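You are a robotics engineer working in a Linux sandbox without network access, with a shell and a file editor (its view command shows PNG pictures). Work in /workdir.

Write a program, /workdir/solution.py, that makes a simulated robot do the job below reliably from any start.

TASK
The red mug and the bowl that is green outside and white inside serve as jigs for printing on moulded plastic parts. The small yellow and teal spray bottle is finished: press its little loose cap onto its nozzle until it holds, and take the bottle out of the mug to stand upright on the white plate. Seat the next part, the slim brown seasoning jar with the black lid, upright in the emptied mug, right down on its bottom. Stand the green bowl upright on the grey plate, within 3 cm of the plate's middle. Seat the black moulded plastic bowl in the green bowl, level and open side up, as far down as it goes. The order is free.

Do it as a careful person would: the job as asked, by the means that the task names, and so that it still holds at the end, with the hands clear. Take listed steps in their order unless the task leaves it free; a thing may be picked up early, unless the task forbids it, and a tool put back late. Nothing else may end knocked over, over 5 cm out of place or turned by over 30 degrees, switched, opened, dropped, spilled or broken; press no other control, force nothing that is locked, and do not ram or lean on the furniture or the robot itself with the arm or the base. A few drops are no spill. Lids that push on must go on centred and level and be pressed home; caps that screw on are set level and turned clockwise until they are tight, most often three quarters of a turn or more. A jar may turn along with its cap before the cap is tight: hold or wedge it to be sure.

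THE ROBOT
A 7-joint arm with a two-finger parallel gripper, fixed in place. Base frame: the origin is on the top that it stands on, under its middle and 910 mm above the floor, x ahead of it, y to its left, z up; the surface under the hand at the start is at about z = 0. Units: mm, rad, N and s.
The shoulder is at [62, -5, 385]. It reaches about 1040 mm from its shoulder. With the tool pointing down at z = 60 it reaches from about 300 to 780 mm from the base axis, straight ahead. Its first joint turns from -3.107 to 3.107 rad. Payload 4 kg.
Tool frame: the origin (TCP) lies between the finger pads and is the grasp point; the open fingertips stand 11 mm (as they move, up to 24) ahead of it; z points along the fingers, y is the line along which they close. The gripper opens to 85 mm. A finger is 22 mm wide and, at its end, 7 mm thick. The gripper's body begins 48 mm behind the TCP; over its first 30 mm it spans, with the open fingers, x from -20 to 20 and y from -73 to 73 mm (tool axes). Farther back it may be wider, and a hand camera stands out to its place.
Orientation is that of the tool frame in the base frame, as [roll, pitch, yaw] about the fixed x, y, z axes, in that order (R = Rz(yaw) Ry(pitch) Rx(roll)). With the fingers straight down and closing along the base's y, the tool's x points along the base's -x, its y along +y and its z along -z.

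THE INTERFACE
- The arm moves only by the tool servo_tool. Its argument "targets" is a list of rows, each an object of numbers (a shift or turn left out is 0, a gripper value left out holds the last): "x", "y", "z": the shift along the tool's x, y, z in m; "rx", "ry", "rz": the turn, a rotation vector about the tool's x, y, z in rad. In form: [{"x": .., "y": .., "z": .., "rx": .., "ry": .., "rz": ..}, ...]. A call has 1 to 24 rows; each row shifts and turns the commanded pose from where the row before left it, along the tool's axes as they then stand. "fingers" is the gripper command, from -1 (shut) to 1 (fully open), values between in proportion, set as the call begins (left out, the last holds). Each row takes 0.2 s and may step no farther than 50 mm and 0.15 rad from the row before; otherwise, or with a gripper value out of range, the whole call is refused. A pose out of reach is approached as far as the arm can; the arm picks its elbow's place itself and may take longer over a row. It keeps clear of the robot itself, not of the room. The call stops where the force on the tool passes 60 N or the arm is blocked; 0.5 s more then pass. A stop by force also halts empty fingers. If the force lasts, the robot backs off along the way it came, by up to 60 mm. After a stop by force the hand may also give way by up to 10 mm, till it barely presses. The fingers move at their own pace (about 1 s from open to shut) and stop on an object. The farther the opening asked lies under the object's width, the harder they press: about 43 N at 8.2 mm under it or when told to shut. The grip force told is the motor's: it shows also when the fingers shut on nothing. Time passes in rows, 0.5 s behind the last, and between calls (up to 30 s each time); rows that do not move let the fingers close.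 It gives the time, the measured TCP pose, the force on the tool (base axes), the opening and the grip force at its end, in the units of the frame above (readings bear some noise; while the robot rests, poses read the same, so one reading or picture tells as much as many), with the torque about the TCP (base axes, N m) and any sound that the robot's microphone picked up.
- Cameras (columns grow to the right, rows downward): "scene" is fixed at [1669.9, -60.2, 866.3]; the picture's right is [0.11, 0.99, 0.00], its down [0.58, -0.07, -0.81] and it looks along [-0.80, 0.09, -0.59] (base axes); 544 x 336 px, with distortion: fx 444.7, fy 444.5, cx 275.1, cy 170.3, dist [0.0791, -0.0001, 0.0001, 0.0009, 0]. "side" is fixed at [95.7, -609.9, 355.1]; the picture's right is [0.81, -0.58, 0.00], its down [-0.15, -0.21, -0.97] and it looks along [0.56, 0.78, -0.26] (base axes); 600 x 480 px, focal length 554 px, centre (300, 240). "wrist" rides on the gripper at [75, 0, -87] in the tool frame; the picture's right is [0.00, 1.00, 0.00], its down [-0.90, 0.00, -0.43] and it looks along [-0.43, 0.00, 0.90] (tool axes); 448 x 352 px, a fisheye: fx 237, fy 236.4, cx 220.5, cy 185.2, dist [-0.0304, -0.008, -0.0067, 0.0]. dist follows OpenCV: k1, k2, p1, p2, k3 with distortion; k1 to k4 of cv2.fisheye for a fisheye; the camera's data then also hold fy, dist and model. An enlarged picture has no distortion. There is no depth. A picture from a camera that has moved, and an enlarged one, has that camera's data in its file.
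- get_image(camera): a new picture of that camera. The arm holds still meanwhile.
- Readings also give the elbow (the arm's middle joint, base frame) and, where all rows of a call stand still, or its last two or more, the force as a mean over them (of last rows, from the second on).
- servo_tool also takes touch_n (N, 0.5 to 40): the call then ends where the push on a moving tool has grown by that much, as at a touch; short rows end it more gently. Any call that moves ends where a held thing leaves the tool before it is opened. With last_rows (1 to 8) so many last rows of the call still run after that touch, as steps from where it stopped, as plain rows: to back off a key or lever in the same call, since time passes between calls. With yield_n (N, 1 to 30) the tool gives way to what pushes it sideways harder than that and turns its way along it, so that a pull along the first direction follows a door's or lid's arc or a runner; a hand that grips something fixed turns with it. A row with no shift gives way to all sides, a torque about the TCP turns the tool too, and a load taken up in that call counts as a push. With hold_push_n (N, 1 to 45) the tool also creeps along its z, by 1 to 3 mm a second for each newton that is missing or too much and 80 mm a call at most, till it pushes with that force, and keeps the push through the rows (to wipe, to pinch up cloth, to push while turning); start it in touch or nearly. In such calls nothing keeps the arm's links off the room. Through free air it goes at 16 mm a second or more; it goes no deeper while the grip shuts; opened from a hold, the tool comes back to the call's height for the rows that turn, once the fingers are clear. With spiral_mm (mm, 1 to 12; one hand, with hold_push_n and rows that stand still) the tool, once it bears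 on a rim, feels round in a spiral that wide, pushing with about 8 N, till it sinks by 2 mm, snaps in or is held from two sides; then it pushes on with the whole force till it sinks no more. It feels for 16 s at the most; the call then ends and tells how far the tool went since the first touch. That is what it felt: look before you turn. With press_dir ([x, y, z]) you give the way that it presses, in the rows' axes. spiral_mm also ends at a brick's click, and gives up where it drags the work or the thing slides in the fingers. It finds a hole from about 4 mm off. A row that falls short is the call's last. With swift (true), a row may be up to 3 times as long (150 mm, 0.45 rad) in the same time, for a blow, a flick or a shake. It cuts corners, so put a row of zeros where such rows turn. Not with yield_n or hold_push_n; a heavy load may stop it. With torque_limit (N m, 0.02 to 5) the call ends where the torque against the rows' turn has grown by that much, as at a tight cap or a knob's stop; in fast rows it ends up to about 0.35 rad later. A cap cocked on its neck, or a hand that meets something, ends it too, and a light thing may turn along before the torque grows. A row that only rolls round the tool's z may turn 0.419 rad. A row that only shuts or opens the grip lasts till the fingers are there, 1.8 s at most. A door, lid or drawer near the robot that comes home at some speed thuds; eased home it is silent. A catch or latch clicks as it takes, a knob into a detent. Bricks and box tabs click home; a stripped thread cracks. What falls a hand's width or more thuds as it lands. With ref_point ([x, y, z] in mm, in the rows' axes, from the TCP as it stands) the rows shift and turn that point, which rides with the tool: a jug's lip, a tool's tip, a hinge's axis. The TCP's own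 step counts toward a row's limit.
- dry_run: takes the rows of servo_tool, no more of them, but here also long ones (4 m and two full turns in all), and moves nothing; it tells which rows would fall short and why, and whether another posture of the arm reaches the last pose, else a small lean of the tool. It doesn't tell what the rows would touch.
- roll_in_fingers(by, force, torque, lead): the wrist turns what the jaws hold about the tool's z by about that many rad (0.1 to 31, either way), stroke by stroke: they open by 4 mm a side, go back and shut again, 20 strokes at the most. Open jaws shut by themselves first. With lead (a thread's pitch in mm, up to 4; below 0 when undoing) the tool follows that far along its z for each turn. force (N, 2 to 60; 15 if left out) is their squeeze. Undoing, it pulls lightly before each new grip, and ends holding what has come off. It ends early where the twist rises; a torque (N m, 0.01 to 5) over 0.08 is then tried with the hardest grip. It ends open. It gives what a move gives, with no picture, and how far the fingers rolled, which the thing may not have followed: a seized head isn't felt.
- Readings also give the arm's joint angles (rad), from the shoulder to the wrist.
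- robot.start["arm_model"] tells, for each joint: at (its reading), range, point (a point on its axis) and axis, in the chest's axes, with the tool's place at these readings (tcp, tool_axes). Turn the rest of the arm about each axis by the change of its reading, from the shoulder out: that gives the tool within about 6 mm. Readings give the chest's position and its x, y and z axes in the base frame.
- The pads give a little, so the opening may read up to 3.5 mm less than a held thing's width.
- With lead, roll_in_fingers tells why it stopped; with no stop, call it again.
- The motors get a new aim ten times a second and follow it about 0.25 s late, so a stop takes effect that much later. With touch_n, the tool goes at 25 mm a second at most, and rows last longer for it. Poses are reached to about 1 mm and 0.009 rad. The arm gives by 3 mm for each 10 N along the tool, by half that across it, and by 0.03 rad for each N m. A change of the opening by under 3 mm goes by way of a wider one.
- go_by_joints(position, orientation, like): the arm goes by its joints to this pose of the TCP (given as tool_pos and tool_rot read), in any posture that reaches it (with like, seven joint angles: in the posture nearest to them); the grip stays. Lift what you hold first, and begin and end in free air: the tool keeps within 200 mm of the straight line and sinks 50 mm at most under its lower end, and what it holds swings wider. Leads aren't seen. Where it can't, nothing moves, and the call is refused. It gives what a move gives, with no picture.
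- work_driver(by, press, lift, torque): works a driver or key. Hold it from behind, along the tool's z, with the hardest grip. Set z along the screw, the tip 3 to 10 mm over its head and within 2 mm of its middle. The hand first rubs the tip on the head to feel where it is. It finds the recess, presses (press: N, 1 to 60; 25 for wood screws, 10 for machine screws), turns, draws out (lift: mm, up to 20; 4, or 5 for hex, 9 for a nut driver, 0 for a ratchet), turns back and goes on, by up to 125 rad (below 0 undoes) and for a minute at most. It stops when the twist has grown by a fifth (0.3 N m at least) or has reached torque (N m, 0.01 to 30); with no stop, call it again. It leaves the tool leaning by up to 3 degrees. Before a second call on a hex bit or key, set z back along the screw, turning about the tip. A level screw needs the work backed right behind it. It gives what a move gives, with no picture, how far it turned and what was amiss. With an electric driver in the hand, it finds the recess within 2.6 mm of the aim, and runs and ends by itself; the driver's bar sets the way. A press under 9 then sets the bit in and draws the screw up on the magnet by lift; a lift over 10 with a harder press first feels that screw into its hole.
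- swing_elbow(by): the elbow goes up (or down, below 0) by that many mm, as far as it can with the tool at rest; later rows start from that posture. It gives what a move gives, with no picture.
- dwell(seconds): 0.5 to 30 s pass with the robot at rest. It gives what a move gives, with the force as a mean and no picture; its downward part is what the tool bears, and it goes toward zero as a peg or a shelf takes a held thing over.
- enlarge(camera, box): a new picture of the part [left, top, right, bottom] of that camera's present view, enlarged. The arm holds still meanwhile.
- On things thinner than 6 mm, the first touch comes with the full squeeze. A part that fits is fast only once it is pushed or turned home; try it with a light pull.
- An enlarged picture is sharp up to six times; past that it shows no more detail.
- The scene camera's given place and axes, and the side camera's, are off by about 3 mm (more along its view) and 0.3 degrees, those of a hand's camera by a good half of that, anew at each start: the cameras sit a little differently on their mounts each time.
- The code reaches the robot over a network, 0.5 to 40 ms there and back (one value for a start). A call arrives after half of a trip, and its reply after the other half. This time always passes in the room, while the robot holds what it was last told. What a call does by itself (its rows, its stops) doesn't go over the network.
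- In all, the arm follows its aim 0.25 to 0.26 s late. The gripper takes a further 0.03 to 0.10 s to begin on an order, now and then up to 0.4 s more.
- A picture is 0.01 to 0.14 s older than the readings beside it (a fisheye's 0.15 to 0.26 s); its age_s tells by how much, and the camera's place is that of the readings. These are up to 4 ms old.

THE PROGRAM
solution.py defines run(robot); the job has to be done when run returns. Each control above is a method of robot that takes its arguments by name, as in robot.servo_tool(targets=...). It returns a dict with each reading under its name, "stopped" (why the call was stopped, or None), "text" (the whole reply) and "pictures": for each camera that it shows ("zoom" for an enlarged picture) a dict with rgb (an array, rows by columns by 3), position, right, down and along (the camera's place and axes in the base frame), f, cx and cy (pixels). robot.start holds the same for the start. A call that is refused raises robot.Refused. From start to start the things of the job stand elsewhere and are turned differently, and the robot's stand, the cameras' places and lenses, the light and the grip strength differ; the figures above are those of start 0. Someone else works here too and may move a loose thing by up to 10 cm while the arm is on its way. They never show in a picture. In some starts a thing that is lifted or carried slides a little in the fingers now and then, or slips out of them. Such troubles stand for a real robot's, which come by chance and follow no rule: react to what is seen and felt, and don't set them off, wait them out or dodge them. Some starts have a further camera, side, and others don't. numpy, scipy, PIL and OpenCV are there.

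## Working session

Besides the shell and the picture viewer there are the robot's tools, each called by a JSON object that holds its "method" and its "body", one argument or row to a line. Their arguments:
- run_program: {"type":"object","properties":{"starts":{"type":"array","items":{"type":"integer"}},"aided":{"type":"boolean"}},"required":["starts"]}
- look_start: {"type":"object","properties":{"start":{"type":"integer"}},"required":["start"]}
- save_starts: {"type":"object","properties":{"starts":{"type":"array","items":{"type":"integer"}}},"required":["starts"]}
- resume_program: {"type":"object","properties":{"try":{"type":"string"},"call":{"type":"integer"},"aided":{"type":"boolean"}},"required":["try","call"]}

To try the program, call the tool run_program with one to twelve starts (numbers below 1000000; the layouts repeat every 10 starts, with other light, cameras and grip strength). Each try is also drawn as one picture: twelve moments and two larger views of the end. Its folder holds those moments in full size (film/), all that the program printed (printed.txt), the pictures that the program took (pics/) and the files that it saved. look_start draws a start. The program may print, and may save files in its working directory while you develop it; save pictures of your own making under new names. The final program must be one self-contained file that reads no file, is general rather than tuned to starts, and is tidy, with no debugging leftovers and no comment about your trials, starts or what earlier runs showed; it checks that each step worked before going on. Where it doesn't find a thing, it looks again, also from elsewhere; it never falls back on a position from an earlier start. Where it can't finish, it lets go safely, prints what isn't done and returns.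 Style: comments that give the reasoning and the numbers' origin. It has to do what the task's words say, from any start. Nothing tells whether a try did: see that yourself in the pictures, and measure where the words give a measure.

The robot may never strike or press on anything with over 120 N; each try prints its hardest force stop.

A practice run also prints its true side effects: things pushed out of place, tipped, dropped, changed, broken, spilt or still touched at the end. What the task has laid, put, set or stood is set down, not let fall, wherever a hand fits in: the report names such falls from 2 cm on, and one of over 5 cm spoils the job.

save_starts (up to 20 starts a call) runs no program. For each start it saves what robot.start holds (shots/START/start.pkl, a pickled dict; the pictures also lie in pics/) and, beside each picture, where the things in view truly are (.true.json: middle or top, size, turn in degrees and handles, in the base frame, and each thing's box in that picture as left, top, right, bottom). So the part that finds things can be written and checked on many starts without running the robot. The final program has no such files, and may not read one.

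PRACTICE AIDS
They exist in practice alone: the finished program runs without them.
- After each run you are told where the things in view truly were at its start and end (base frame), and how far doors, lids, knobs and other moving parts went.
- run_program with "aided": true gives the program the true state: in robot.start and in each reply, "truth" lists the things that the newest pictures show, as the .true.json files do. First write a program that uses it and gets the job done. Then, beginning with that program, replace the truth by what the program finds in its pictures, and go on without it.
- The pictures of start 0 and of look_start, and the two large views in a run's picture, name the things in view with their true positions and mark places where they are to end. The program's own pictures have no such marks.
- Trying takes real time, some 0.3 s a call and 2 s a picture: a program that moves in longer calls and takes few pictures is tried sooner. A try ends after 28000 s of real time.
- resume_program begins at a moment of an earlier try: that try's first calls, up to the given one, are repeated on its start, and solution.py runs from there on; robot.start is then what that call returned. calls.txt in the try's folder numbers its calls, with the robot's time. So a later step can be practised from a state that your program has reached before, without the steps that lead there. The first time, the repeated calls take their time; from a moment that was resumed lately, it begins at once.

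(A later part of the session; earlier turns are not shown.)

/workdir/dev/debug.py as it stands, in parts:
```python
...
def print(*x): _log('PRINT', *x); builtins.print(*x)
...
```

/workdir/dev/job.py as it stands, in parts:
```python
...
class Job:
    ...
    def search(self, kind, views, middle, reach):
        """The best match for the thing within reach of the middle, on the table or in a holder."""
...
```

```bash
cd /workdir; python3 - <<'E'
import glob,re,numpy as np
for f in sorted(glob.glob('runs/0*/log.txt')):
    for l in open(f):
        m=re.search(r'!!! MOVED (.*?) \[(.*?)\] \[(.*?)\]',l)
        if m:
            a=np.array(eval(m[2]));b=np.array(eval(m[3]))
            if np.linalg.norm((a-b)[:2])>12 and abs(a[2]-b[2])<3: print(f[5:17],m[1],a,b,(b-a)[:2].round(),round(np.linalg.norm(b-a)))
E
grep -h "plan_grip" runs/013*/log.txt runs/020*/log.txt | sed 's/.*plan_grip <\([a-z ]*\) \[.*), \(.*\))/\1 \2/' | sort | uniq -c
```

```text
009_start38/ throat spray bottle [507. -14.  85.] [507. -29.  83.] [  0. -15.] 15
009_start38/ lid [506.   2. 168.] [507. -26. 167.] [  1. -28.] 28
010_start50/ spinach leaf [340. 263.   8.] [278. 196.   9.] [-62. -67.] 91
010_start50/ spinach leaf [340. 263.   8.] [278. 196.   9.] [-62. -67.] 91
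010_start50/ spinach leaf [278. 196.   9.] [340. 263.   8.] [62. 67.] 91
010_start50/ spinach leaf [340. 263.   8.] [278. 196.   9.] [-62. -67.] 91
010_start50/ spinach leaf [278. 196.   9.] [340. 263.   8.] [62. 67.] 91
010_start50/ spinach leaf [340. 263.   8.] [278. 196.   9.] [-62. -67.] 91
010_start50/ egg [762. 428.  35.] [829. 434.  35.] [67.  6.] 67
010_start50/ egg [829. 434.  35.] [762. 428.  35.] [-67.  -6.] 67
010_start50/ egg [762. 428.  35.] [829. 434.  35.] [67.  6.] 67
010_start50/ egg [829. 434.  35.] [762. 428.  35.] [-67.  -6.] 67
010_start50/ spinach leaf [278. 196.   9.] [340. 263.   8.] [62. 67.] 91
010_start50/ spinach leaf [340. 263.   8.] [278. 196.   9.] [-62. -67.] 91
010_start50/ spinach leaf [278. 196.   9.] [340. 263.   8.] [62. 67.] 91
010_start50/ spinach leaf [340. 263.   8.] [278. 196.   9.] [-62. -67.] 91
010_start50/ spinach leaf [278. 196.   9.] [340. 263.   8.] [62. 67.] 91
010_start50/ spinach leaf [340. 263.   8.] [278. 196.   9.] [-62. -67.] 91
010_start50/ spinach leaf [278. 196.   9.] [340. 263.   8.] [62. 67.] 91
010_start50/ egg [762. 428.  35.] [731. 391.  33.] [-31. -37.] 48
010_start50/ egg [731. 391.  33.] [762. 428.  35.] [31. 37.] 48
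010_start50/ egg [762. 428.  35.] [731. 391.  33.] [-31. -37.] 48
010_start50/ egg [731. 391.  33.] [762. 428.  35.] [31. 37.] 48
010_start50/ egg [762. 428.  35.] [731. 391.  33.] [-31. -37.] 48
010_start50/ egg [731. 391.  33.] [762. 428.  35.] [31. 37.] 48
010_start50/ egg [762. 428.  35.] [768. 360.  33.] [  6. -68.] 68
010_start50/ egg [768. 360.  33.] [731. 391.  33.] [-37.  31.] 48
010_start50/ egg [731. 391.  33.] [762. 428.  35.] [31. 37.] 48
010_start50/ egg [762. 428.  35.] [768. 360.  33.] [  6. -68.] 68
010_start50/ egg [768. 360.  33.] [731. 391.  33.] [-37.  31.] 48
010_start50/ egg [731. 391.  33.] [762. 428.  35.] [31. 37.] 48
010_start50/ egg [762. 428.  35.] [768. 360.  33.] [  6. -68.] 68
010_start50/ egg [768. 360.  33.] [731. 391.  33.] [-37.  31.] 48
010_start50/ egg [731. 391.  33.] [762. 428.  35.] [31. 37.] 48
010_start50/ spinach leaf [340. 263.   8.] [278. 196.   9.] [-62. -67.] 91
010_start50/ spinach leaf [278. 196.   9.] [340. 263.   8.] [62. 67.] 91
010_start50/ spinach leaf [340. 263.   8.] [278. 196.   9.] [-62. -67.] 91
010_start50/ spinach leaf [278. 196.   9.] [340. 263.   8.] [62. 67.] 91
010_start50/ spinach leaf [340. 263.   8.] [278. 196.   9.] [-62. -67.] 91
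010_start50/ spinach leaf [278. 196.   9.] [340. 263.   8.] [62. 67.] 91
010_start50/ spinach leaf [340. 263.   8.] [278. 196.   9.] [-62. -67.] 91
010_start50/ spinach leaf [278. 196.   9.] [340. 263.   8.] [62. 67.] 91
010_start50/ spinach leaf [340. 263.   8.] [278. 196.   9.] [-62. -67.] 91
010_start50/ spinach leaf [278. 196.   9.] [340. 263.   8.] [62. 67.] 91
010_start50/ egg [762. 428.  35.] [768. 360.  33.] [  6. -68.] 68
010_start50/ egg [768. 360.  33.] [731. 391.  33.] [-37.  31.] 48
010_start50/ egg [731. 391.  33.] [762. 428.  35.] [31. 37.] 48
010_start50/ egg [762. 428.  35.] [768. 360.  33.] [  6. -68.] 68
010_start50/ egg [768. 360.  33.] [731. 391.  33.] [-37.  31.] 48
010_start50/ egg [731. 391.  33.] [762. 428.  35.] [31. 37.] 48
010_start50/ egg [762. 428.  35.] [768. 360.  33.] [  6. -68.] 68
010_start50/ egg [768. 360.  33.] [731. 391.  33.] [-37.  31.] 48
010_start50/ egg [731. 391.  33.] [762. 428.  35.] [31. 37.] 48
010_start50/ spinach leaf [340. 263.   8.] [278. 196.   9.] [-62. -67.] 91
010_start50/ spinach leaf [278. 196.   9.] [340. 263.   8.] [62. 67.] 91
010_start50/ spinach leaf [340. 263.   8.] [278. 196.   9.] [-62. -67.] 91
010_start50/ spinach leaf [278. 196.   9.] [340. 263.   8.] [62. 67.] 91
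010_start50/ spinach leaf [340. 263.   8.] [278. 196.   9.] [-62. -67.] 91
010_start50/ spinach leaf [278. 196.   9.] [340. 263.   8.] [62. 67.] 91
010_start50/ spinach leaf [340. 263.   8.] [278. 196.   9.] [-62. -67.] 91
010_start50/ spinach leaf [278. 196.   9.] [340. 263.   8.] [62. 67.] 91
010_start50/ spinach leaf [340. 263.   8.] [278. 196.   9.] [-62. -67.] 91
010_start50/ spinach leaf [278. 196.   9.] [340. 263.   8.] [62. 67.] 91
010_start50/ spinach leaf [278. 196.   9.] [340. 263.   8.] [62. 67.] 91
010_start50/ spinach leaf [340. 263.   8.] [278. 196.   9.] [-62. -67.] 91
010_start50/ spinach leaf [278. 196.   9.] [340. 263.   8.] [62. 67.] 91
010_start50/ spinach leaf [340. 263.   8.] [278. 196.   9.] [-62. -67.] 91
010_start50/ spinach leaf [278. 196.   9.] [340. 263.   8.] [62. 67.] 91
010_start50/ spinach leaf [340. 263.   8.] [278. 196.   9.] [-62. -67.] 91
010_start50/ spinach leaf [278. 196.   9.] [340. 263.   8.] [62. 67.] 91
010_start50/ spinach leaf [340. 263.   8.] [278. 196.   9.] [-62. -67.] 91
010_start50/ spinach leaf [278. 196.   9.] [340. 263.   8.] [62. 67.] 91
010_start50/ spinach leaf [340. 263.   8.] [278. 196.   9.] [-62. -67.] 91
010_start50/ spinach leaf [278. 196.   9.] [340. 263.   8.] [62. 67.] 91
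010_start50/ spinach leaf [340. 263.   8.] [278. 196.   9.] [-62. -67.] 91
010_start50/ spinach leaf [278. 196.   9.] [340. 263.   8.] [62. 67.] 91
010_start50/ spinach leaf [340. 263.   8.] [278. 196.   9.] [-62. -67.] 91
010_start50/ spinach leaf [278. 196.   9.] [340. 263.   8.] [62. 67.] 91
010_start50/ spinach leaf [340. 263.   8.] [278. 196.   9.] [-62. -67.] 91
010_start50/ spinach leaf [278. 196.   9.] [340. 263.   8.] [62. 67.] 91
010_start50/ spinach leaf [340. 263.   8.] [278. 196.   9.] [-62. -67.] 91
010_start50/ spinach leaf [278. 196.   9.] [340. 263.   8.] [62. 67.] 91
010_start50/ spinach leaf [340. 263.   8.] [278. 196.   9.] [-62. -67.] 91
010_start50/ spinach leaf [278. 196.   9.] [340. 263.   8.] [62. 67.] 91
010_start50/ spinach leaf [340. 263.   8.] [278. 196.   9.] [-62. -67.] 91
010_start50/ spinach leaf [278. 196.   9.] [340. 263.   8.] [62. 67.] 91
010_start50/ spinach leaf [1065.  218.   65.] [1053.  257.   63.] [-12.  39.] 41
010_start50/ spinach leaf [1065.  218.   65.] [1053.  257.   63.] [-12.  39.] 41
010_start50/ spinach leaf [1065.  218.   65.] [1053.  257.   63.] [-12.  39.] 41
010_start50/ spinach leaf [1065.  218.   65.] [1053.  257.   63.] [-12.  39.] 41
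010_start50/ egg [762. 428.  35.] [768. 360.  33.] [  6. -68.] 68
010_start50/ egg [768. 360.  33.] [762. 428.  35.] [-6. 68.] 68
010_start50/ spinach leaf [1065.  218.   65.] [1053.  257.   63.] [-12.  39.] 41
010_start50/ egg [762. 428.  35.] [768. 360.  33.] [  6. -68.] 68
010_start50/ egg [768. 360.  33.] [762. 428.  35.] [-6. 68.] 68
010_start50/ spinach leaf [1053.  257.   63.] [1058.  217.   63.] [  5. -40.] 40
010_start50/ egg [762. 428.  35.] [829. 434.  35.] [67.  6.] 67
010_start50/ egg [829. 434.  35.] [768. 360.  33.] [-61. -74.] 96
010_start50/ egg [768. 360.  33.] [762. 428.  35.] [-6. 68.] 68
010_start50/ egg [762. 428.  35.] [829. 434.  35.] [67.  6.] 67
010_start50/ egg [829. 434.  35.] [768. 360.  33.] [-61. -74.] 96
010_start50/ egg [768. 360.  33.] [762. 428.  35.] [-6. 68.] 68
010_start50/ spinach leaf [1065.  218.   65.] [1053.  257.   63.] [-12.  39.] 41
010_start50/ egg [762. 428.  35.] [768. 360.  33.] [  6. -68.] 68
010_start50/ egg [768. 360.  33.] [762. 428.  35.] [-6. 68.] 68
010_start50/ spinach leaf [1053.  257.   63.] [1058.  217.   63.] [  5. -40.] 40
010_start50/ spinach leaf [1065.  218.   65.] [1053.  257.   63.] [-12.  39.] 41
010_start50/ egg [762. 428.  35.] [768. 360.  33.] [  6. -68.] 68
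010_start50/ egg [768. 360.  33.] [762. 428.  35.] [-6. 68.] 68
010_start50/ spinach leaf [1053.  257.   63.] [1058.  217.   63.] [  5. -40.] 40
010_start50/ spinach leaf [1065.  218.   65.] [1053.  257.   63.] [-12.  39.] 41
010_start50/ egg [762. 428.  35.] [768. 360.  33.] [  6. -68.] 68
010_start50/ spinach leaf [1053.  257.   63.] [1058.  217.   63.] [  5. -40.] 40
010_start50/ egg [768. 360.  33.] [762. 428.  35.] [-6. 68.] 68
010_start50/ egg [762. 428.  35.] [768. 360.  33.] [  6. -68.] 68
010_start50/ egg [768. 360.  33.] [762. 428.  35.] [-6. 68.] 68
010_start50/ spinach leaf [1053.  257.   63.] [1058.  217.   63.] [  5. -40.] 40
010_start50/ spinach leaf [1053.  257.   63.] [1058.  217.   63.] [  5. -40.] 40
010_start50/ spinach leaf [1053.  257.   63.] [1058.  217.   63.] [  5. -40.] 40
010_start50/ spinach leaf [1065.  218.   65.] [1053.  257.   63.] [-12.  39.] 41
010_start50/ spinach leaf [1065.  218.   65.] [1079.  193.   67.] [ 14. -25.] 29
010_start50/ spinach leaf [1059.  226.   57.] [1074.  208.   59.] [ 15. -18.] 24
010_start50/ spinach leaf [1065.  218.   65.] [1079.  193.   67.] [ 14. -25.] 29
010_start50/ spinach leaf [1059.  226.   57.] [1074.  208.   59.] [ 15. -18.] 24
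010_start50/ spinach leaf [1065.  218.   65.] [1079.  193.   67.] [ 14. -25.] 29
010_start50/ spinach leaf [1059.  226.   57.] [1074.  208.   59.] [ 15. -18.] 24
010_start50/ spinach leaf [1065.  218.   65.] [1079.  193.   67.] [ 14. -25.] 29
010_start50/ spinach leaf [1059.  226.   57.] [1074.  208.   59.] [ 15. -18.] 24
010_start50/ spinach leaf [1065.  218.   65.] [1079.  193.   67.] [ 14. -25.] 29
010_start50/ spinach leaf [1059.  226.   57.] [1074.  208.   59.] [ 15. -18.] 24
010_start50/ spinach leaf [1065.  218.   65.] [1079.  193.   67.] [ 14. -25.] 29
010_start50/ spinach leaf [1059.  226.   57.] [1074.  208.   59.] [ 15. -18.] 24
010_start50/ spinach leaf [1065.  218.   65.] [1079.  193.   67.] [ 14. -25.] 29
010_start50/ spinach leaf [1059.  226.   57.] [1074.  208.   59.] [ 15. -18.] 24
010_start50/ spinach leaf [1065.  218.   65.] [1079.  193.   67.] [ 14. -25.] 29
010_start50/ spinach leaf [1059.  226.   57.] [1074.  208.   59.] [ 15. -18.] 24
010_start50/ spinach leaf [1065.  218.   65.] [1079.  193.   67.] [ 14. -25.] 29
010_start50/ spinach leaf [1059.  226.   57.] [1074.  208.   59.] [ 15. -18.] 24
010_start50/ spinach leaf [1065.  218.   65.] [1079.  193.   67.] [ 14. -25.] 29
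010_start50/ spinach leaf [1059.  226.   57.] [1074.  208.   59.] [ 15. -18.] 24
010_start50/ spinach leaf [1065.  218.   65.] [1079.  193.   67.] [ 14. -25.] 29
010_start50/ spinach leaf [1059.  226.   57.] [1074.  208.   59.] [ 15. -18.] 24
010_start50/ spinach leaf [1065.  218.   65.] [1079.  193.   67.] [ 14. -25.] 29
010_start50/ spinach leaf [1059.  226.   57.] [1074.  208.   59.] [ 15. -18.] 24
010_start50/ spinach leaf [1065.  218.   65.] [1079.  193.   67.] [ 14. -25.] 29
010_start50/ spinach leaf [1059.  226.   57.] [1074.  208.   59.] [ 15. -18.] 24
010_start50/ egg [762. 428.  35.] [768. 360.  33.] [  6. -68.] 68
010_start50/ egg [768. 360.  33.] [762. 428.  35.] [-6. 68.] 68
010_start50/ egg [762. 428.  35.] [731. 391.  33.] [-31. -37.] 48
010_start50/ egg [731. 391.  33.] [768. 360.  33.] [ 37. -31.] 48
010_start50/ egg [768. 360.  33.] [762. 428.  35.] [-6. 68.] 68
010_start50/ egg [762. 428.  35.] [731. 391.  33.] [-31. -37.] 48
010_start50/ egg [731. 391.  33.] [768. 360.  33.] [ 37. -31.] 48
010_start50/ egg [768. 360.  33.] [762. 428.  35.] [-6. 68.] 68
010_start50/ egg [762. 428.  35.] [768. 360.  33.] [  6. -68.] 68
010_start50/ egg [768. 360.  33.] [731. 391.  33.] [-37.  31.] 48
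010_start50/ egg [731. 391.  33.] [762. 428.  35.] [31. 37.] 48
010_start50/ egg [762. 428.  35.] [768. 360.  33.] [  6. -68.] 68
010_start50/ egg [768. 360.  33.] [731. 391.  33.] [-37.  31.] 48
010_start50/ egg [731. 391.  33.] [762. 428.  35.] [31. 37.] 48
010_start50/ egg [762. 428.  35.] [768. 360.  33.] [  6. -68.] 68
010_start50/ egg [768. 360.  33.] [731. 391.  33.] [-37.  31.] 48
010_start50/ egg [731. 391.  33.] [762. 428.  35.] [31. 37.] 48
010_start50/ egg [762. 428.  35.] [768. 360.  33.] [  6. -68.] 68
010_start50/ egg [768. 360.  33.] [731. 391.  33.] [-37.  31.] 48
010_start50/ egg [731. 391.  33.] [762. 428.  35.] [31. 37.] 48
010_start50/ egg [762. 428.  35.] [768. 360.  33.] [  6. -68.] 68
010_start50/ egg [768. 360.  33.] [731. 391.  33.] [-37.  31.] 48
010_start50/ egg [731. 391.  33.] [762. 428.  35.] [31. 37.] 48
010_start50/ egg [762. 428.  35.] [768. 360.  33.] [  6. -68.] 68
010_start50/ egg [768. 360.  33.] [731. 391.  33.] [-37.  31.] 48
010_start50/ egg [731. 391.  33.] [762. 428.  35.] [31. 37.] 48
010_start50/ spinach leaf [1065.  218.   65.] [1079.  193.   67.] [ 14. -25.] 29
010_start50/ spinach leaf [1059.  226.   57.] [1074.  208.   59.] [ 15. -18.] 24
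010_start50/ spinach leaf [1065.  218.   65.] [1079.  193.   67.] [ 14. -25.] 29
010_start50/ spinach leaf [1059.  226.   57.] [1074.  208.   59.] [ 15. -18.] 24
010_start50/ spinach leaf [1065.  218.   65.] [1079.  193.   67.] [ 14. -25.] 29
010_start50/ spinach leaf [1059.  226.   57.] [1074.  208.   59.] [ 15. -18.] 24
010_start50/ spinach leaf [1065.  218.   65.] [1079.  193.   67.] [ 14. -25.] 29
010_start50/ spinach leaf [1059.  226.   57.] [1074.  208.   59.] [ 15. -18.] 24
010_start50/ spinach leaf [1065.  218.   65.] [1079.  193.   67.] [ 14. -25.] 29
010_start50/ spinach leaf [1059.  226.   57.] [1074.  208.   59.] [ 15. -18.] 24
010_start50/ spinach leaf [1065.  218.   65.] [1079.  193.   67.] [ 14. -25.] 29
010_start50/ spinach leaf [1059.  226.   57.] [1074.  208.   59.] [ 15. -18.] 24
010_start50/ spinach leaf [1065.  218.   65.] [1079.  193.   67.] [ 14. -25.] 29
010_start50/ spinach leaf [1059.  226.   57.] [1074.  208.   59.] [ 15. -18.] 24
010_start50/ spinach leaf [1065.  218.   65.] [1079.  193.   67.] [ 14. -25.] 29
010_start50/ spinach leaf [1059.  226.   57.] [1074.  208.   59.] [ 15. -18.] 24
010_start50/ spinach leaf [1065.  218.   65.] [1079.  193.   67.] [ 14. -25.] 29
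010_start50/ spinach leaf [1059.  226.   57.] [1074.  208.   59.] [ 15. -18.] 24
010_start50/ egg [762. 428.  35.] [768. 360.  33.] [  6. -68.] 68
010_start50/ spinach leaf [1065.  218.   65.] [1079.  193.   67.] [ 14. -25.] 29
010_start50/ spinach leaf [1065.  218.   65.] [1079.  193.   67.] [ 14. -25.] 29
010_start50/ spinach leaf [1065.  218.   65.] [1079.  193.   67.] [ 14. -25.] 29
010_start50/ spinach leaf [1065.  218.   65.] [1079.  193.   67.] [ 14. -25.] 29
010_start50/ spinach leaf [340. 263.   8.] [278. 196.   9.] [-62. -67.] 91
010_start50/ spinach leaf [278. 196.   9.] [340. 263.   8.] [62. 67.] 91
010_start50/ spinach leaf [340. 263.   8.] [278. 196.   9.] [-62. -67.] 91
010_start50/ spinach leaf [278. 196.   9.] [340. 263.   8.] [62. 67.] 91
010_start50/ spinach leaf [340. 263.   8.] [278. 196.   9.] [-62. -67.] 91
010_start50/ spinach leaf [278. 196.   9.] [340. 263.   8.] [62. 67.] 91
010_start50/ spinach leaf [340. 263.   8.] [278. 196.   9.] [-62. -67.] 91
010_start50/ spinach leaf [278. 196.   9.] [340. 263.   8.] [62. 67.] 91
010_start50/ spinach leaf [340. 263.   8.] [278. 196.   9.] [-62. -67.] 91
010_start50/ spinach leaf [278. 196.   9.] [340. 263.   8.] [62. 67.] 91
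010_start50/ spinach leaf [340. 263.   8.] [278. 196.   9.] [-62. -67.] 91
< truncated lines 207-840 >
...40. 313.   8.] [62. 67.] 91
010_start58/ spinach leaf [340. 313.   8.] [278. 246.   9.] [-62. -67.] 91
010_start58/ spinach leaf [278. 246.   9.] [340. 313.   8.] [62. 67.] 91
010_start58/ spinach leaf [340. 313.   8.] [278. 246.   9.] [-62. -67.] 91
010_start58/ spinach leaf [278. 246.   9.] [340. 313.   8.] [62. 67.] 91
010_start58/ spinach leaf [278. 246.   9.] [340. 313.   8.] [62. 67.] 91
010_start58/ spinach leaf [278. 246.   9.] [340. 313.   8.] [62. 67.] 91
010_start58/ spinach leaf [278. 246.   9.] [340. 313.   8.] [62. 67.] 91
010_start58/ spinach leaf [278. 246.   9.] [340. 313.   8.] [62. 67.] 91
010_start58/ spinach leaf [278. 246.   9.] [340. 313.   8.] [62. 67.] 91
010_start58/ spinach leaf [340. 313.   8.] [278. 246.   9.] [-62. -67.] 91
010_start58/ spinach leaf [278. 246.   9.] [340. 313.   8.] [62. 67.] 91
010_start58/ spinach leaf [340. 313.   8.] [278. 246.   9.] [-62. -67.] 91
010_start58/ spinach leaf [278. 246.   9.] [340. 313.   8.] [62. 67.] 91
010_start58/ spinach leaf [340. 313.   8.] [278. 246.   9.] [-62. -67.] 91
010_start58/ spinach leaf [278. 246.   9.] [340. 313.   8.] [62. 67.] 91
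010_start58/ spinach leaf [340. 313.   8.] [278. 246.   9.] [-62. -67.] 91
010_start58/ spinach leaf [278. 246.   9.] [340. 313.   8.] [62. 67.] 91
010_start58/ spinach leaf [340. 313.   8.] [278. 246.   9.] [-62. -67.] 91
010_start58/ spinach leaf [278. 246.   9.] [340. 313.   8.] [62. 67.] 91
010_start58/ spinach leaf [278. 246.   9.] [340. 313.   8.] [62. 67.] 91
010_start58/ spinach leaf [340. 313.   8.] [278. 246.   9.] [-62. -67.] 91
010_start58/ spinach leaf [278. 246.   9.] [340. 313.   8.] [62. 67.] 91
010_start58/ spinach leaf [340. 313.   8.] [278. 246.   9.] [-62. -67.] 91
010_start58/ spinach leaf [278. 246.   9.] [340. 313.   8.] [62. 67.] 91
010_start58/ spinach leaf [340. 313.   8.] [278. 246.   9.] [-62. -67.] 91
010_start58/ spinach leaf [278. 246.   9.] [340. 313.   8.] [62. 67.] 91
010_start58/ spinach leaf [340. 313.   8.] [278. 246.   9.] [-62. -67.] 91
010_start58/ spinach leaf [278. 246.   9.] [340. 313.   8.] [62. 67.] 91
010_start58/ spinach leaf [340. 313.   8.] [278. 246.   9.] [-62. -67.] 91
010_start58/ spinach leaf [278. 246.   9.] [340. 313.   8.] [62. 67.] 91
010_start58/ spinach leaf [340. 313.   8.] [278. 246.   9.] [-62. -67.] 91
010_start58/ spinach leaf [278. 246.   9.] [340. 313.   8.] [62. 67.] 91
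010_start58/ spinach leaf [340. 313.   8.] [278. 246.   9.] [-62. -67.] 91
010_start58/ spinach leaf [278. 246.   9.] [340. 313.   8.] [62. 67.] 91
010_start58/ spinach leaf [340. 313.   8.] [278. 246.   9.] [-62. -67.] 91
010_start58/ spinach leaf [278. 246.   9.] [340. 313.   8.] [62. 67.] 91
010_start58/ spinach leaf [340. 313.   8.] [278. 246.   9.] [-62. -67.] 91
010_start58/ spinach leaf [278. 246.   9.] [340. 313.   8.] [62. 67.] 91
010_start58/ spinach leaf [340. 313.   8.] [278. 246.   9.] [-62. -67.] 91
010_start58/ spinach leaf [278. 246.   9.] [340. 313.   8.] [62. 67.] 91
010_start58/ spinach leaf [340. 313.   8.] [278. 246.   9.] [-62. -67.] 91
010_start58/ spinach leaf [278. 246.   9.] [340. 313.   8.] [62. 67.] 91
010_start58/ spinach leaf [340. 313.   8.] [278. 246.   9.] [-62. -67.] 91
010_start58/ spinach leaf [278. 246.   9.] [340. 313.   8.] [62. 67.] 91
010_start58/ spinach leaf [340. 313.   8.] [278. 246.   9.] [-62. -67.] 91
010_start58/ spinach leaf [278. 246.   9.] [340. 313.   8.] [62. 67.] 91
010_start58/ spinach leaf [1065.  268.   65.] [1053.  307.   63.] [-12.  39.] 41
010_start58/ spinach leaf [1065.  268.   65.] [1053.  307.   63.] [-12.  39.] 41
010_start58/ spinach leaf [1065.  268.   65.] [1053.  307.   63.] [-12.  39.] 41
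010_start58/ spinach leaf [1065.  268.   65.] [1053.  307.   63.] [-12.  39.] 41
010_start58/ spinach leaf [1065.  268.   65.] [1053.  307.   63.] [-12.  39.] 41
010_start58/ spinach leaf [1053.  307.   63.] [1058.  267.   63.] [  5. -40.] 40
010_start58/ spinach leaf [1065.  268.   65.] [1053.  307.   63.] [-12.  39.] 41
010_start58/ spinach leaf [1053.  307.   63.] [1058.  267.   63.] [  5. -40.] 40
010_start58/ spinach leaf [1065.  268.   65.] [1053.  307.   63.] [-12.  39.] 41
010_start58/ spinach leaf [1053.  307.   63.] [1058.  267.   63.] [  5. -40.] 40
010_start58/ spinach leaf [1065.  268.   65.] [1053.  307.   63.] [-12.  39.] 41
010_start58/ spinach leaf [1053.  307.   63.] [1058.  267.   63.] [  5. -40.] 40
010_start58/ spinach leaf [1065.  268.   65.] [1053.  307.   63.] [-12.  39.] 41
010_start58/ spinach leaf [1053.  307.   63.] [1058.  267.   63.] [  5. -40.] 40
010_start58/ spinach leaf [1065.  268.   65.] [1053.  307.   63.] [-12.  39.] 41
010_start58/ spinach leaf [1053.  307.   63.] [1058.  267.   63.] [  5. -40.] 40
010_start58/ spinach leaf [1065.  268.   65.] [1053.  307.   63.] [-12.  39.] 41
010_start58/ spinach leaf [1065.  268.   65.] [1053.  307.   63.] [-12.  39.] 41
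010_start58/ spinach leaf [1065.  268.   65.] [1053.  307.   63.] [-12.  39.] 41
010_start58/ spinach leaf [1073.  250.   54.] [1056.  297.   54.] [-17.  47.] 50
010_start58/ spinach leaf [1065.  268.   65.] [1053.  307.   63.] [-12.  39.] 41
010_start58/ spinach leaf [1073.  250.   54.] [1056.  297.   54.] [-17.  47.] 50
010_start58/ spinach leaf [1065.  268.   65.] [1053.  307.   63.] [-12.  39.] 41
010_start58/ spinach leaf [1073.  250.   54.] [1056.  297.   54.] [-17.  47.] 50
010_start58/ spinach leaf [1065.  268.   65.] [1053.  307.   63.] [-12.  39.] 41
010_start58/ spinach leaf [1065.  268.   65.] [1079.  243.   67.] [ 14. -25.] 29
010_start58/ spinach leaf [1065.  268.   65.] [1079.  243.   67.] [ 14. -25.] 29
010_start58/ spinach leaf [1065.  268.   65.] [1079.  243.   67.] [ 14. -25.] 29
010_start58/ spinach leaf [1065.  268.   65.] [1079.  243.   67.] [ 14. -25.] 29
010_start58/ spinach leaf [1065.  268.   65.] [1079.  243.   67.] [ 14. -25.] 29
010_start58/ spinach leaf [1065.  268.   65.] [1079.  243.   67.] [ 14. -25.] 29
010_start58/ spinach leaf [1065.  268.   65.] [1079.  243.   67.] [ 14. -25.] 29
010_start58/ spinach leaf [1065.  268.   65.] [1079.  243.   67.] [ 14. -25.] 29
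010_start58/ spinach leaf [1065.  268.   65.] [1079.  243.   67.] [ 14. -25.] 29
010_start58/ spinach leaf [1065.  268.   65.] [1079.  243.   67.] [ 14. -25.] 29
010_start58/ spinach leaf [1065.  268.   65.] [1079.  243.   67.] [ 14. -25.] 29
010_start58/ spinach leaf [1065.  268.   65.] [1079.  243.   67.] [ 14. -25.] 29
010_start58/ spinach leaf [1065.  268.   65.] [1079.  243.   67.] [ 14. -25.] 29
010_start58/ egg [768. 410.  33.] [731. 441.  33.] [-37.  31.] 48
010_start58/ egg [731. 441.  33.] [768. 410.  33.] [ 37. -31.] 48
010_start58/ egg [768. 410.  33.] [731. 441.  33.] [-37.  31.] 48
010_start58/ egg [731. 441.  33.] [768. 410.  33.] [ 37. -31.] 48
010_start58/ egg [768. 410.  33.] [731. 441.  33.] [-37.  31.] 48
010_start58/ egg [731. 441.  33.] [768. 410.  33.] [ 37. -31.] 48
010_start58/ egg [768. 410.  33.] [731. 441.  33.] [-37.  31.] 48
010_start58/ egg [731. 441.  33.] [768. 410.  33.] [ 37. -31.] 48
010_start58/ egg [768. 410.  33.] [731. 441.  33.] [-37.  31.] 48
010_start58/ egg [731. 441.  33.] [768. 410.  33.] [ 37. -31.] 48
010_start58/ egg [768. 410.  33.] [731. 441.  33.] [-37.  31.] 48
010_start58/ egg [731. 441.  33.] [768. 410.  33.] [ 37. -31.] 48
010_start58/ egg [768. 410.  33.] [731. 441.  33.] [-37.  31.] 48
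010_start58/ egg [731. 441.  33.] [768. 410.  33.] [ 37. -31.] 48
010_start58/ egg [768. 410.  33.] [731. 441.  33.] [-37.  31.] 48
010_start58/ egg [731. 441.  33.] [768. 410.  33.] [ 37. -31.] 48
010_start58/ egg [768. 410.  33.] [731. 441.  33.] [-37.  31.] 48
010_start58/ spinach leaf [1065.  268.   65.] [1079.  243.   67.] [ 14. -25.] 29
010_start58/ spinach leaf [1065.  268.   65.] [1079.  243.   67.] [ 14. -25.] 29
010_start58/ spinach leaf [1065.  268.   65.] [1079.  243.   67.] [ 14. -25.] 29
010_start58/ spinach leaf [1065.  268.   65.] [1079.  243.   67.] [ 14. -25.] 29
010_start58/ spinach leaf [1065.  268.   65.] [1079.  243.   67.] [ 14. -25.] 29
010_start58/ spinach leaf [1065.  268.   65.] [1079.  243.   67.] [ 14. -25.] 29
010_start58/ spinach leaf [1065.  268.   65.] [1079.  243.   67.] [ 14. -25.] 29
010_start58/ spinach leaf [1065.  268.   65.] [1079.  243.   67.] [ 14. -25.] 29
010_start58/ spinach leaf [1065.  268.   65.] [1079.  243.   67.] [ 14. -25.] 29
010_start58/ egg [731. 441.  33.] [768. 410.  33.] [ 37. -31.] 48
010_start58/ spinach leaf [1065.  268.   65.] [1079.  243.   67.] [ 14. -25.] 29
010_start58/ spinach leaf [1065.  268.   65.] [1079.  243.   67.] [ 14. -25.] 29
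010_start58/ spinach leaf [1065.  268.   65.] [1079.  243.   67.] [ 14. -25.] 29
010_start58/ spinach leaf [340. 313.   8.] [278. 246.   9.] [-62. -67.] 91
010_start58/ egg [768. 410.  33.] [731. 441.  33.] [-37.  31.] 48
010_start58/ egg [731. 441.  33.] [768. 410.  33.] [ 37. -31.] 48
010_start58/ spinach leaf [278. 246.   9.] [340. 313.   8.] [62. 67.] 91
010_start58/ spinach leaf [340. 313.   8.] [278. 246.   9.] [-62. -67.] 91
010_start58/ egg [768. 410.  33.] [731. 441.  33.] [-37.  31.] 48
010_start58/ egg [731. 441.  33.] [768. 410.  33.] [ 37. -31.] 48
010_start58/ spinach leaf [278. 246.   9.] [340. 313.   8.] [62. 67.] 91
010_start58/ spinach leaf [340. 313.   8.] [278. 246.   9.] [-62. -67.] 91
010_start58/ egg [768. 410.  33.] [731. 441.  33.] [-37.  31.] 48
010_start58/ egg [731. 441.  33.] [768. 410.  33.] [ 37. -31.] 48
010_start58/ spinach leaf [278. 246.   9.] [340. 313.   8.] [62. 67.] 91
010_start58/ spinach leaf [340. 313.   8.] [278. 246.   9.] [-62. -67.] 91
010_start58/ egg [768. 410.  33.] [731. 441.  33.] [-37.  31.] 48
010_start58/ egg [731. 441.  33.] [768. 410.  33.] [ 37. -31.] 48
010_start58/ spinach leaf [278. 246.   9.] [340. 313.   8.] [62. 67.] 91
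010_start58/ spinach leaf [340. 313.   8.] [278. 246.   9.] [-62. -67.] 91
010_start58/ egg [768. 410.  33.] [731. 441.  33.] [-37.  31.] 48
010_start58/ egg [731. 441.  33.] [768. 410.  33.] [ 37. -31.] 48
010_start58/ spinach leaf [278. 246.   9.] [340. 313.   8.] [62. 67.] 91
010_start58/ spinach leaf [340. 313.   8.] [278. 246.   9.] [-62. -67.] 91
010_start58/ egg [768. 410.  33.] [731. 441.  33.] [-37.  31.] 48
010_start58/ egg [731. 441.  33.] [768. 410.  33.] [ 37. -31.] 48
010_start58/ spinach leaf [278. 246.   9.] [340. 313.   8.] [62. 67.] 91
010_start58/ spinach leaf [340. 313.   8.] [278. 246.   9.] [-62. -67.] 91
010_start58/ egg [768. 410.  33.] [731. 441.  33.] [-37.  31.] 48
010_start58/ egg [731. 441.  33.] [768. 410.  33.] [ 37. -31.] 48
010_start58/ spinach leaf [278. 246.   9.] [340. 313.   8.] [62. 67.] 91
010_start58/ spinach leaf [340. 313.   8.] [278. 246.   9.] [-62. -67.] 91
010_start58/ spinach leaf [278. 246.   9.] [288. 398.   9.] [ 10. 152.] 152
010_start58/ spinach leaf [288. 398.   9.] [340. 313.   8.] [ 52. -85.] 100
010_start58/ spinach leaf [340. 313.   8.] [278. 246.   9.] [-62. -67.] 91
010_start58/ spinach leaf [278. 246.   9.] [288. 398.   9.] [ 10. 152.] 152
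010_start58/ spinach leaf [288. 398.   9.] [340. 313.   8.] [ 52. -85.] 100
010_start58/ spinach leaf [340. 313.   8.] [278. 246.   9.] [-62. -67.] 91
010_start58/ spinach leaf [278. 246.   9.] [288. 398.   9.] [ 10. 152.] 152
010_start58/ spinach leaf [288. 398.   9.] [340. 313.   8.] [ 52. -85.] 100
010_start58/ spinach leaf [340. 313.   8.] [278. 246.   9.] [-62. -67.] 91
010_start58/ spinach leaf [278. 246.   9.] [288. 398.   9.] [ 10. 152.] 152
010_start58/ spinach leaf [288. 398.   9.] [340. 313.   8.] [ 52. -85.] 100
010_start58/ spinach leaf [340. 313.   8.] [278. 246.   9.] [-62. -67.] 91
010_start58/ spinach leaf [278. 246.   9.] [288. 398.   9.] [ 10. 152.] 152
010_start58/ spinach leaf [288. 398.   9.] [340. 313.   8.] [ 52. -85.] 100
010_start58/ spinach leaf [340. 313.   8.] [278. 246.   9.] [-62. -67.] 91
010_start58/ spinach leaf [278. 246.   9.] [288. 398.   9.] [ 10. 152.] 152
010_start58/ spinach leaf [288. 398.   9.] [340. 313.   8.] [ 52. -85.] 100
010_start58/ spinach leaf [340. 313.   8.] [278. 246.   9.] [-62. -67.] 91
010_start58/ spinach leaf [278. 246.   9.] [288. 398.   9.] [ 10. 152.] 152
010_start58/ spinach leaf [288. 398.   9.] [340. 313.   8.] [ 52. -85.] 100
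010_start58/ spinach leaf [340. 313.   8.] [278. 246.   9.] [-62. -67.] 91
010_start58/ spinach leaf [278. 246.   9.] [288. 398.   9.] [ 10. 152.] 152
010_start58/ egg [768. 410.  33.] [731. 441.  33.] [-37.  31.] 48
010_start58/ egg [731. 441.  33.] [768. 410.  33.] [ 37. -31.] 48
010_start58/ egg [768. 410.  33.] [731. 441.  33.] [-37.  31.] 48
010_start58/ spinach leaf [288. 398.   9.] [278. 246.   9.] [ -10. -152.] 152
010_start58/ spinach leaf [278. 246.   9.] [340. 313.   8.] [62. 67.] 91
010_start58/ spinach leaf [340. 313.   8.] [278. 246.   9.] [-62. -67.] 91
010_start58/ spinach leaf [278. 246.   9.] [340. 313.   8.] [62. 67.] 91
010_start58/ spinach leaf [340. 313.   8.] [278. 246.   9.] [-62. -67.] 91
010_start58/ spinach leaf [278. 246.   9.] [340. 313.   8.] [62. 67.] 91
011_start62/ mug [730. -38.  48.] [732.  71.  48.] [  2. 109.] 109
011_start64/ throat spray bottle [630. -20. 115.] [619.  97. 115.] [-11. 117.] 118
011_start64/ mug [630. -38.  48.] [630.  72.  48.] [  0. 110.] 110
011_start64/ lid [554. 165.  14.] [552. 213.  12.] [-2. 48.] 48
011_start64/ lid [552. 213.  12.] [552. 226.  12.] [ 0. 13.] 13
011_start69/ cereal bowl [900. 200.  34.] [867. 201.  34.] [-33.   1.] 33
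013_start75/ black plastic bowl [712. 307.  30.] [695. 328.  30.] [-17.  21.] 27
016_start63/ black plastic bowl [712. 257.  30.] [699. 271.  30.] [-13.  14.] 19
016_start72/ cereal bowl [901. 198.  34.] [918. 223.  34.] [17. 25.] 30
016_start74/ black plastic bowl [663. 306.  30.] [641. 329.  30.] [-22.  23.] 32
016_start77/ cereal bowl [857. 199.  34.] [870. 227.  34.] [13. 28.] 31
016_start77/ black plastic bowl [718. 309.  30.] [703. 316.  30.] [-15.   7.] 17
016_start82/ cereal bowl [905. 200.  34.] [857. 180.  34.] [-48. -20.] 52
017_start72/ cereal bowl [902. 202.  34.] [879. 182.  34.] [-23. -20.] 30
017_start74/ black plastic bowl [659. 314.  30.] [652. 335.  30.] [-7. 21.] 22
017_start74/ black plastic bowl [652. 335.  30.] [634. 349.  30.] [-18.  14.] 23
017_start74/ lid [620. 100.  16.] [603.  69.  16.] [-17. -31.] 35
017_start75/ black plastic bowl [712. 307.  30.] [699. 323.  30.] [-13.  16.] 21
017_start77/ black plastic bowl [712. 307.  30.] [692. 326.  31.] [-20.  19.] 28
017_start77/ lid [665.  95.  16.] [648.  66.  16.] [-17. -29.] 34
017_start82/ cereal bowl [900. 200.  34.] [844. 175.  34.] [-56. -25.] 61
017_start82/ black plastic bowl [762. 307.  30.] [751. 328.  30.] [-11.  21.] 24
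020_start99/ cereal bowl [900. 200.  34.] [919. 223.  34.] [19. 23.] 30
     23 black bowl -1, 0.0
      1 black bowl 1, 0.0
     22 cap 1, 0.0
     23 capped bottle 1, 0.0
     21 green bowl -1, 0.0
      2 green bowl -1, 0.2
      1 green bowl 1, 0.2
      1 green bowl 1, 0.4
     31 jar 1, 0.0
```

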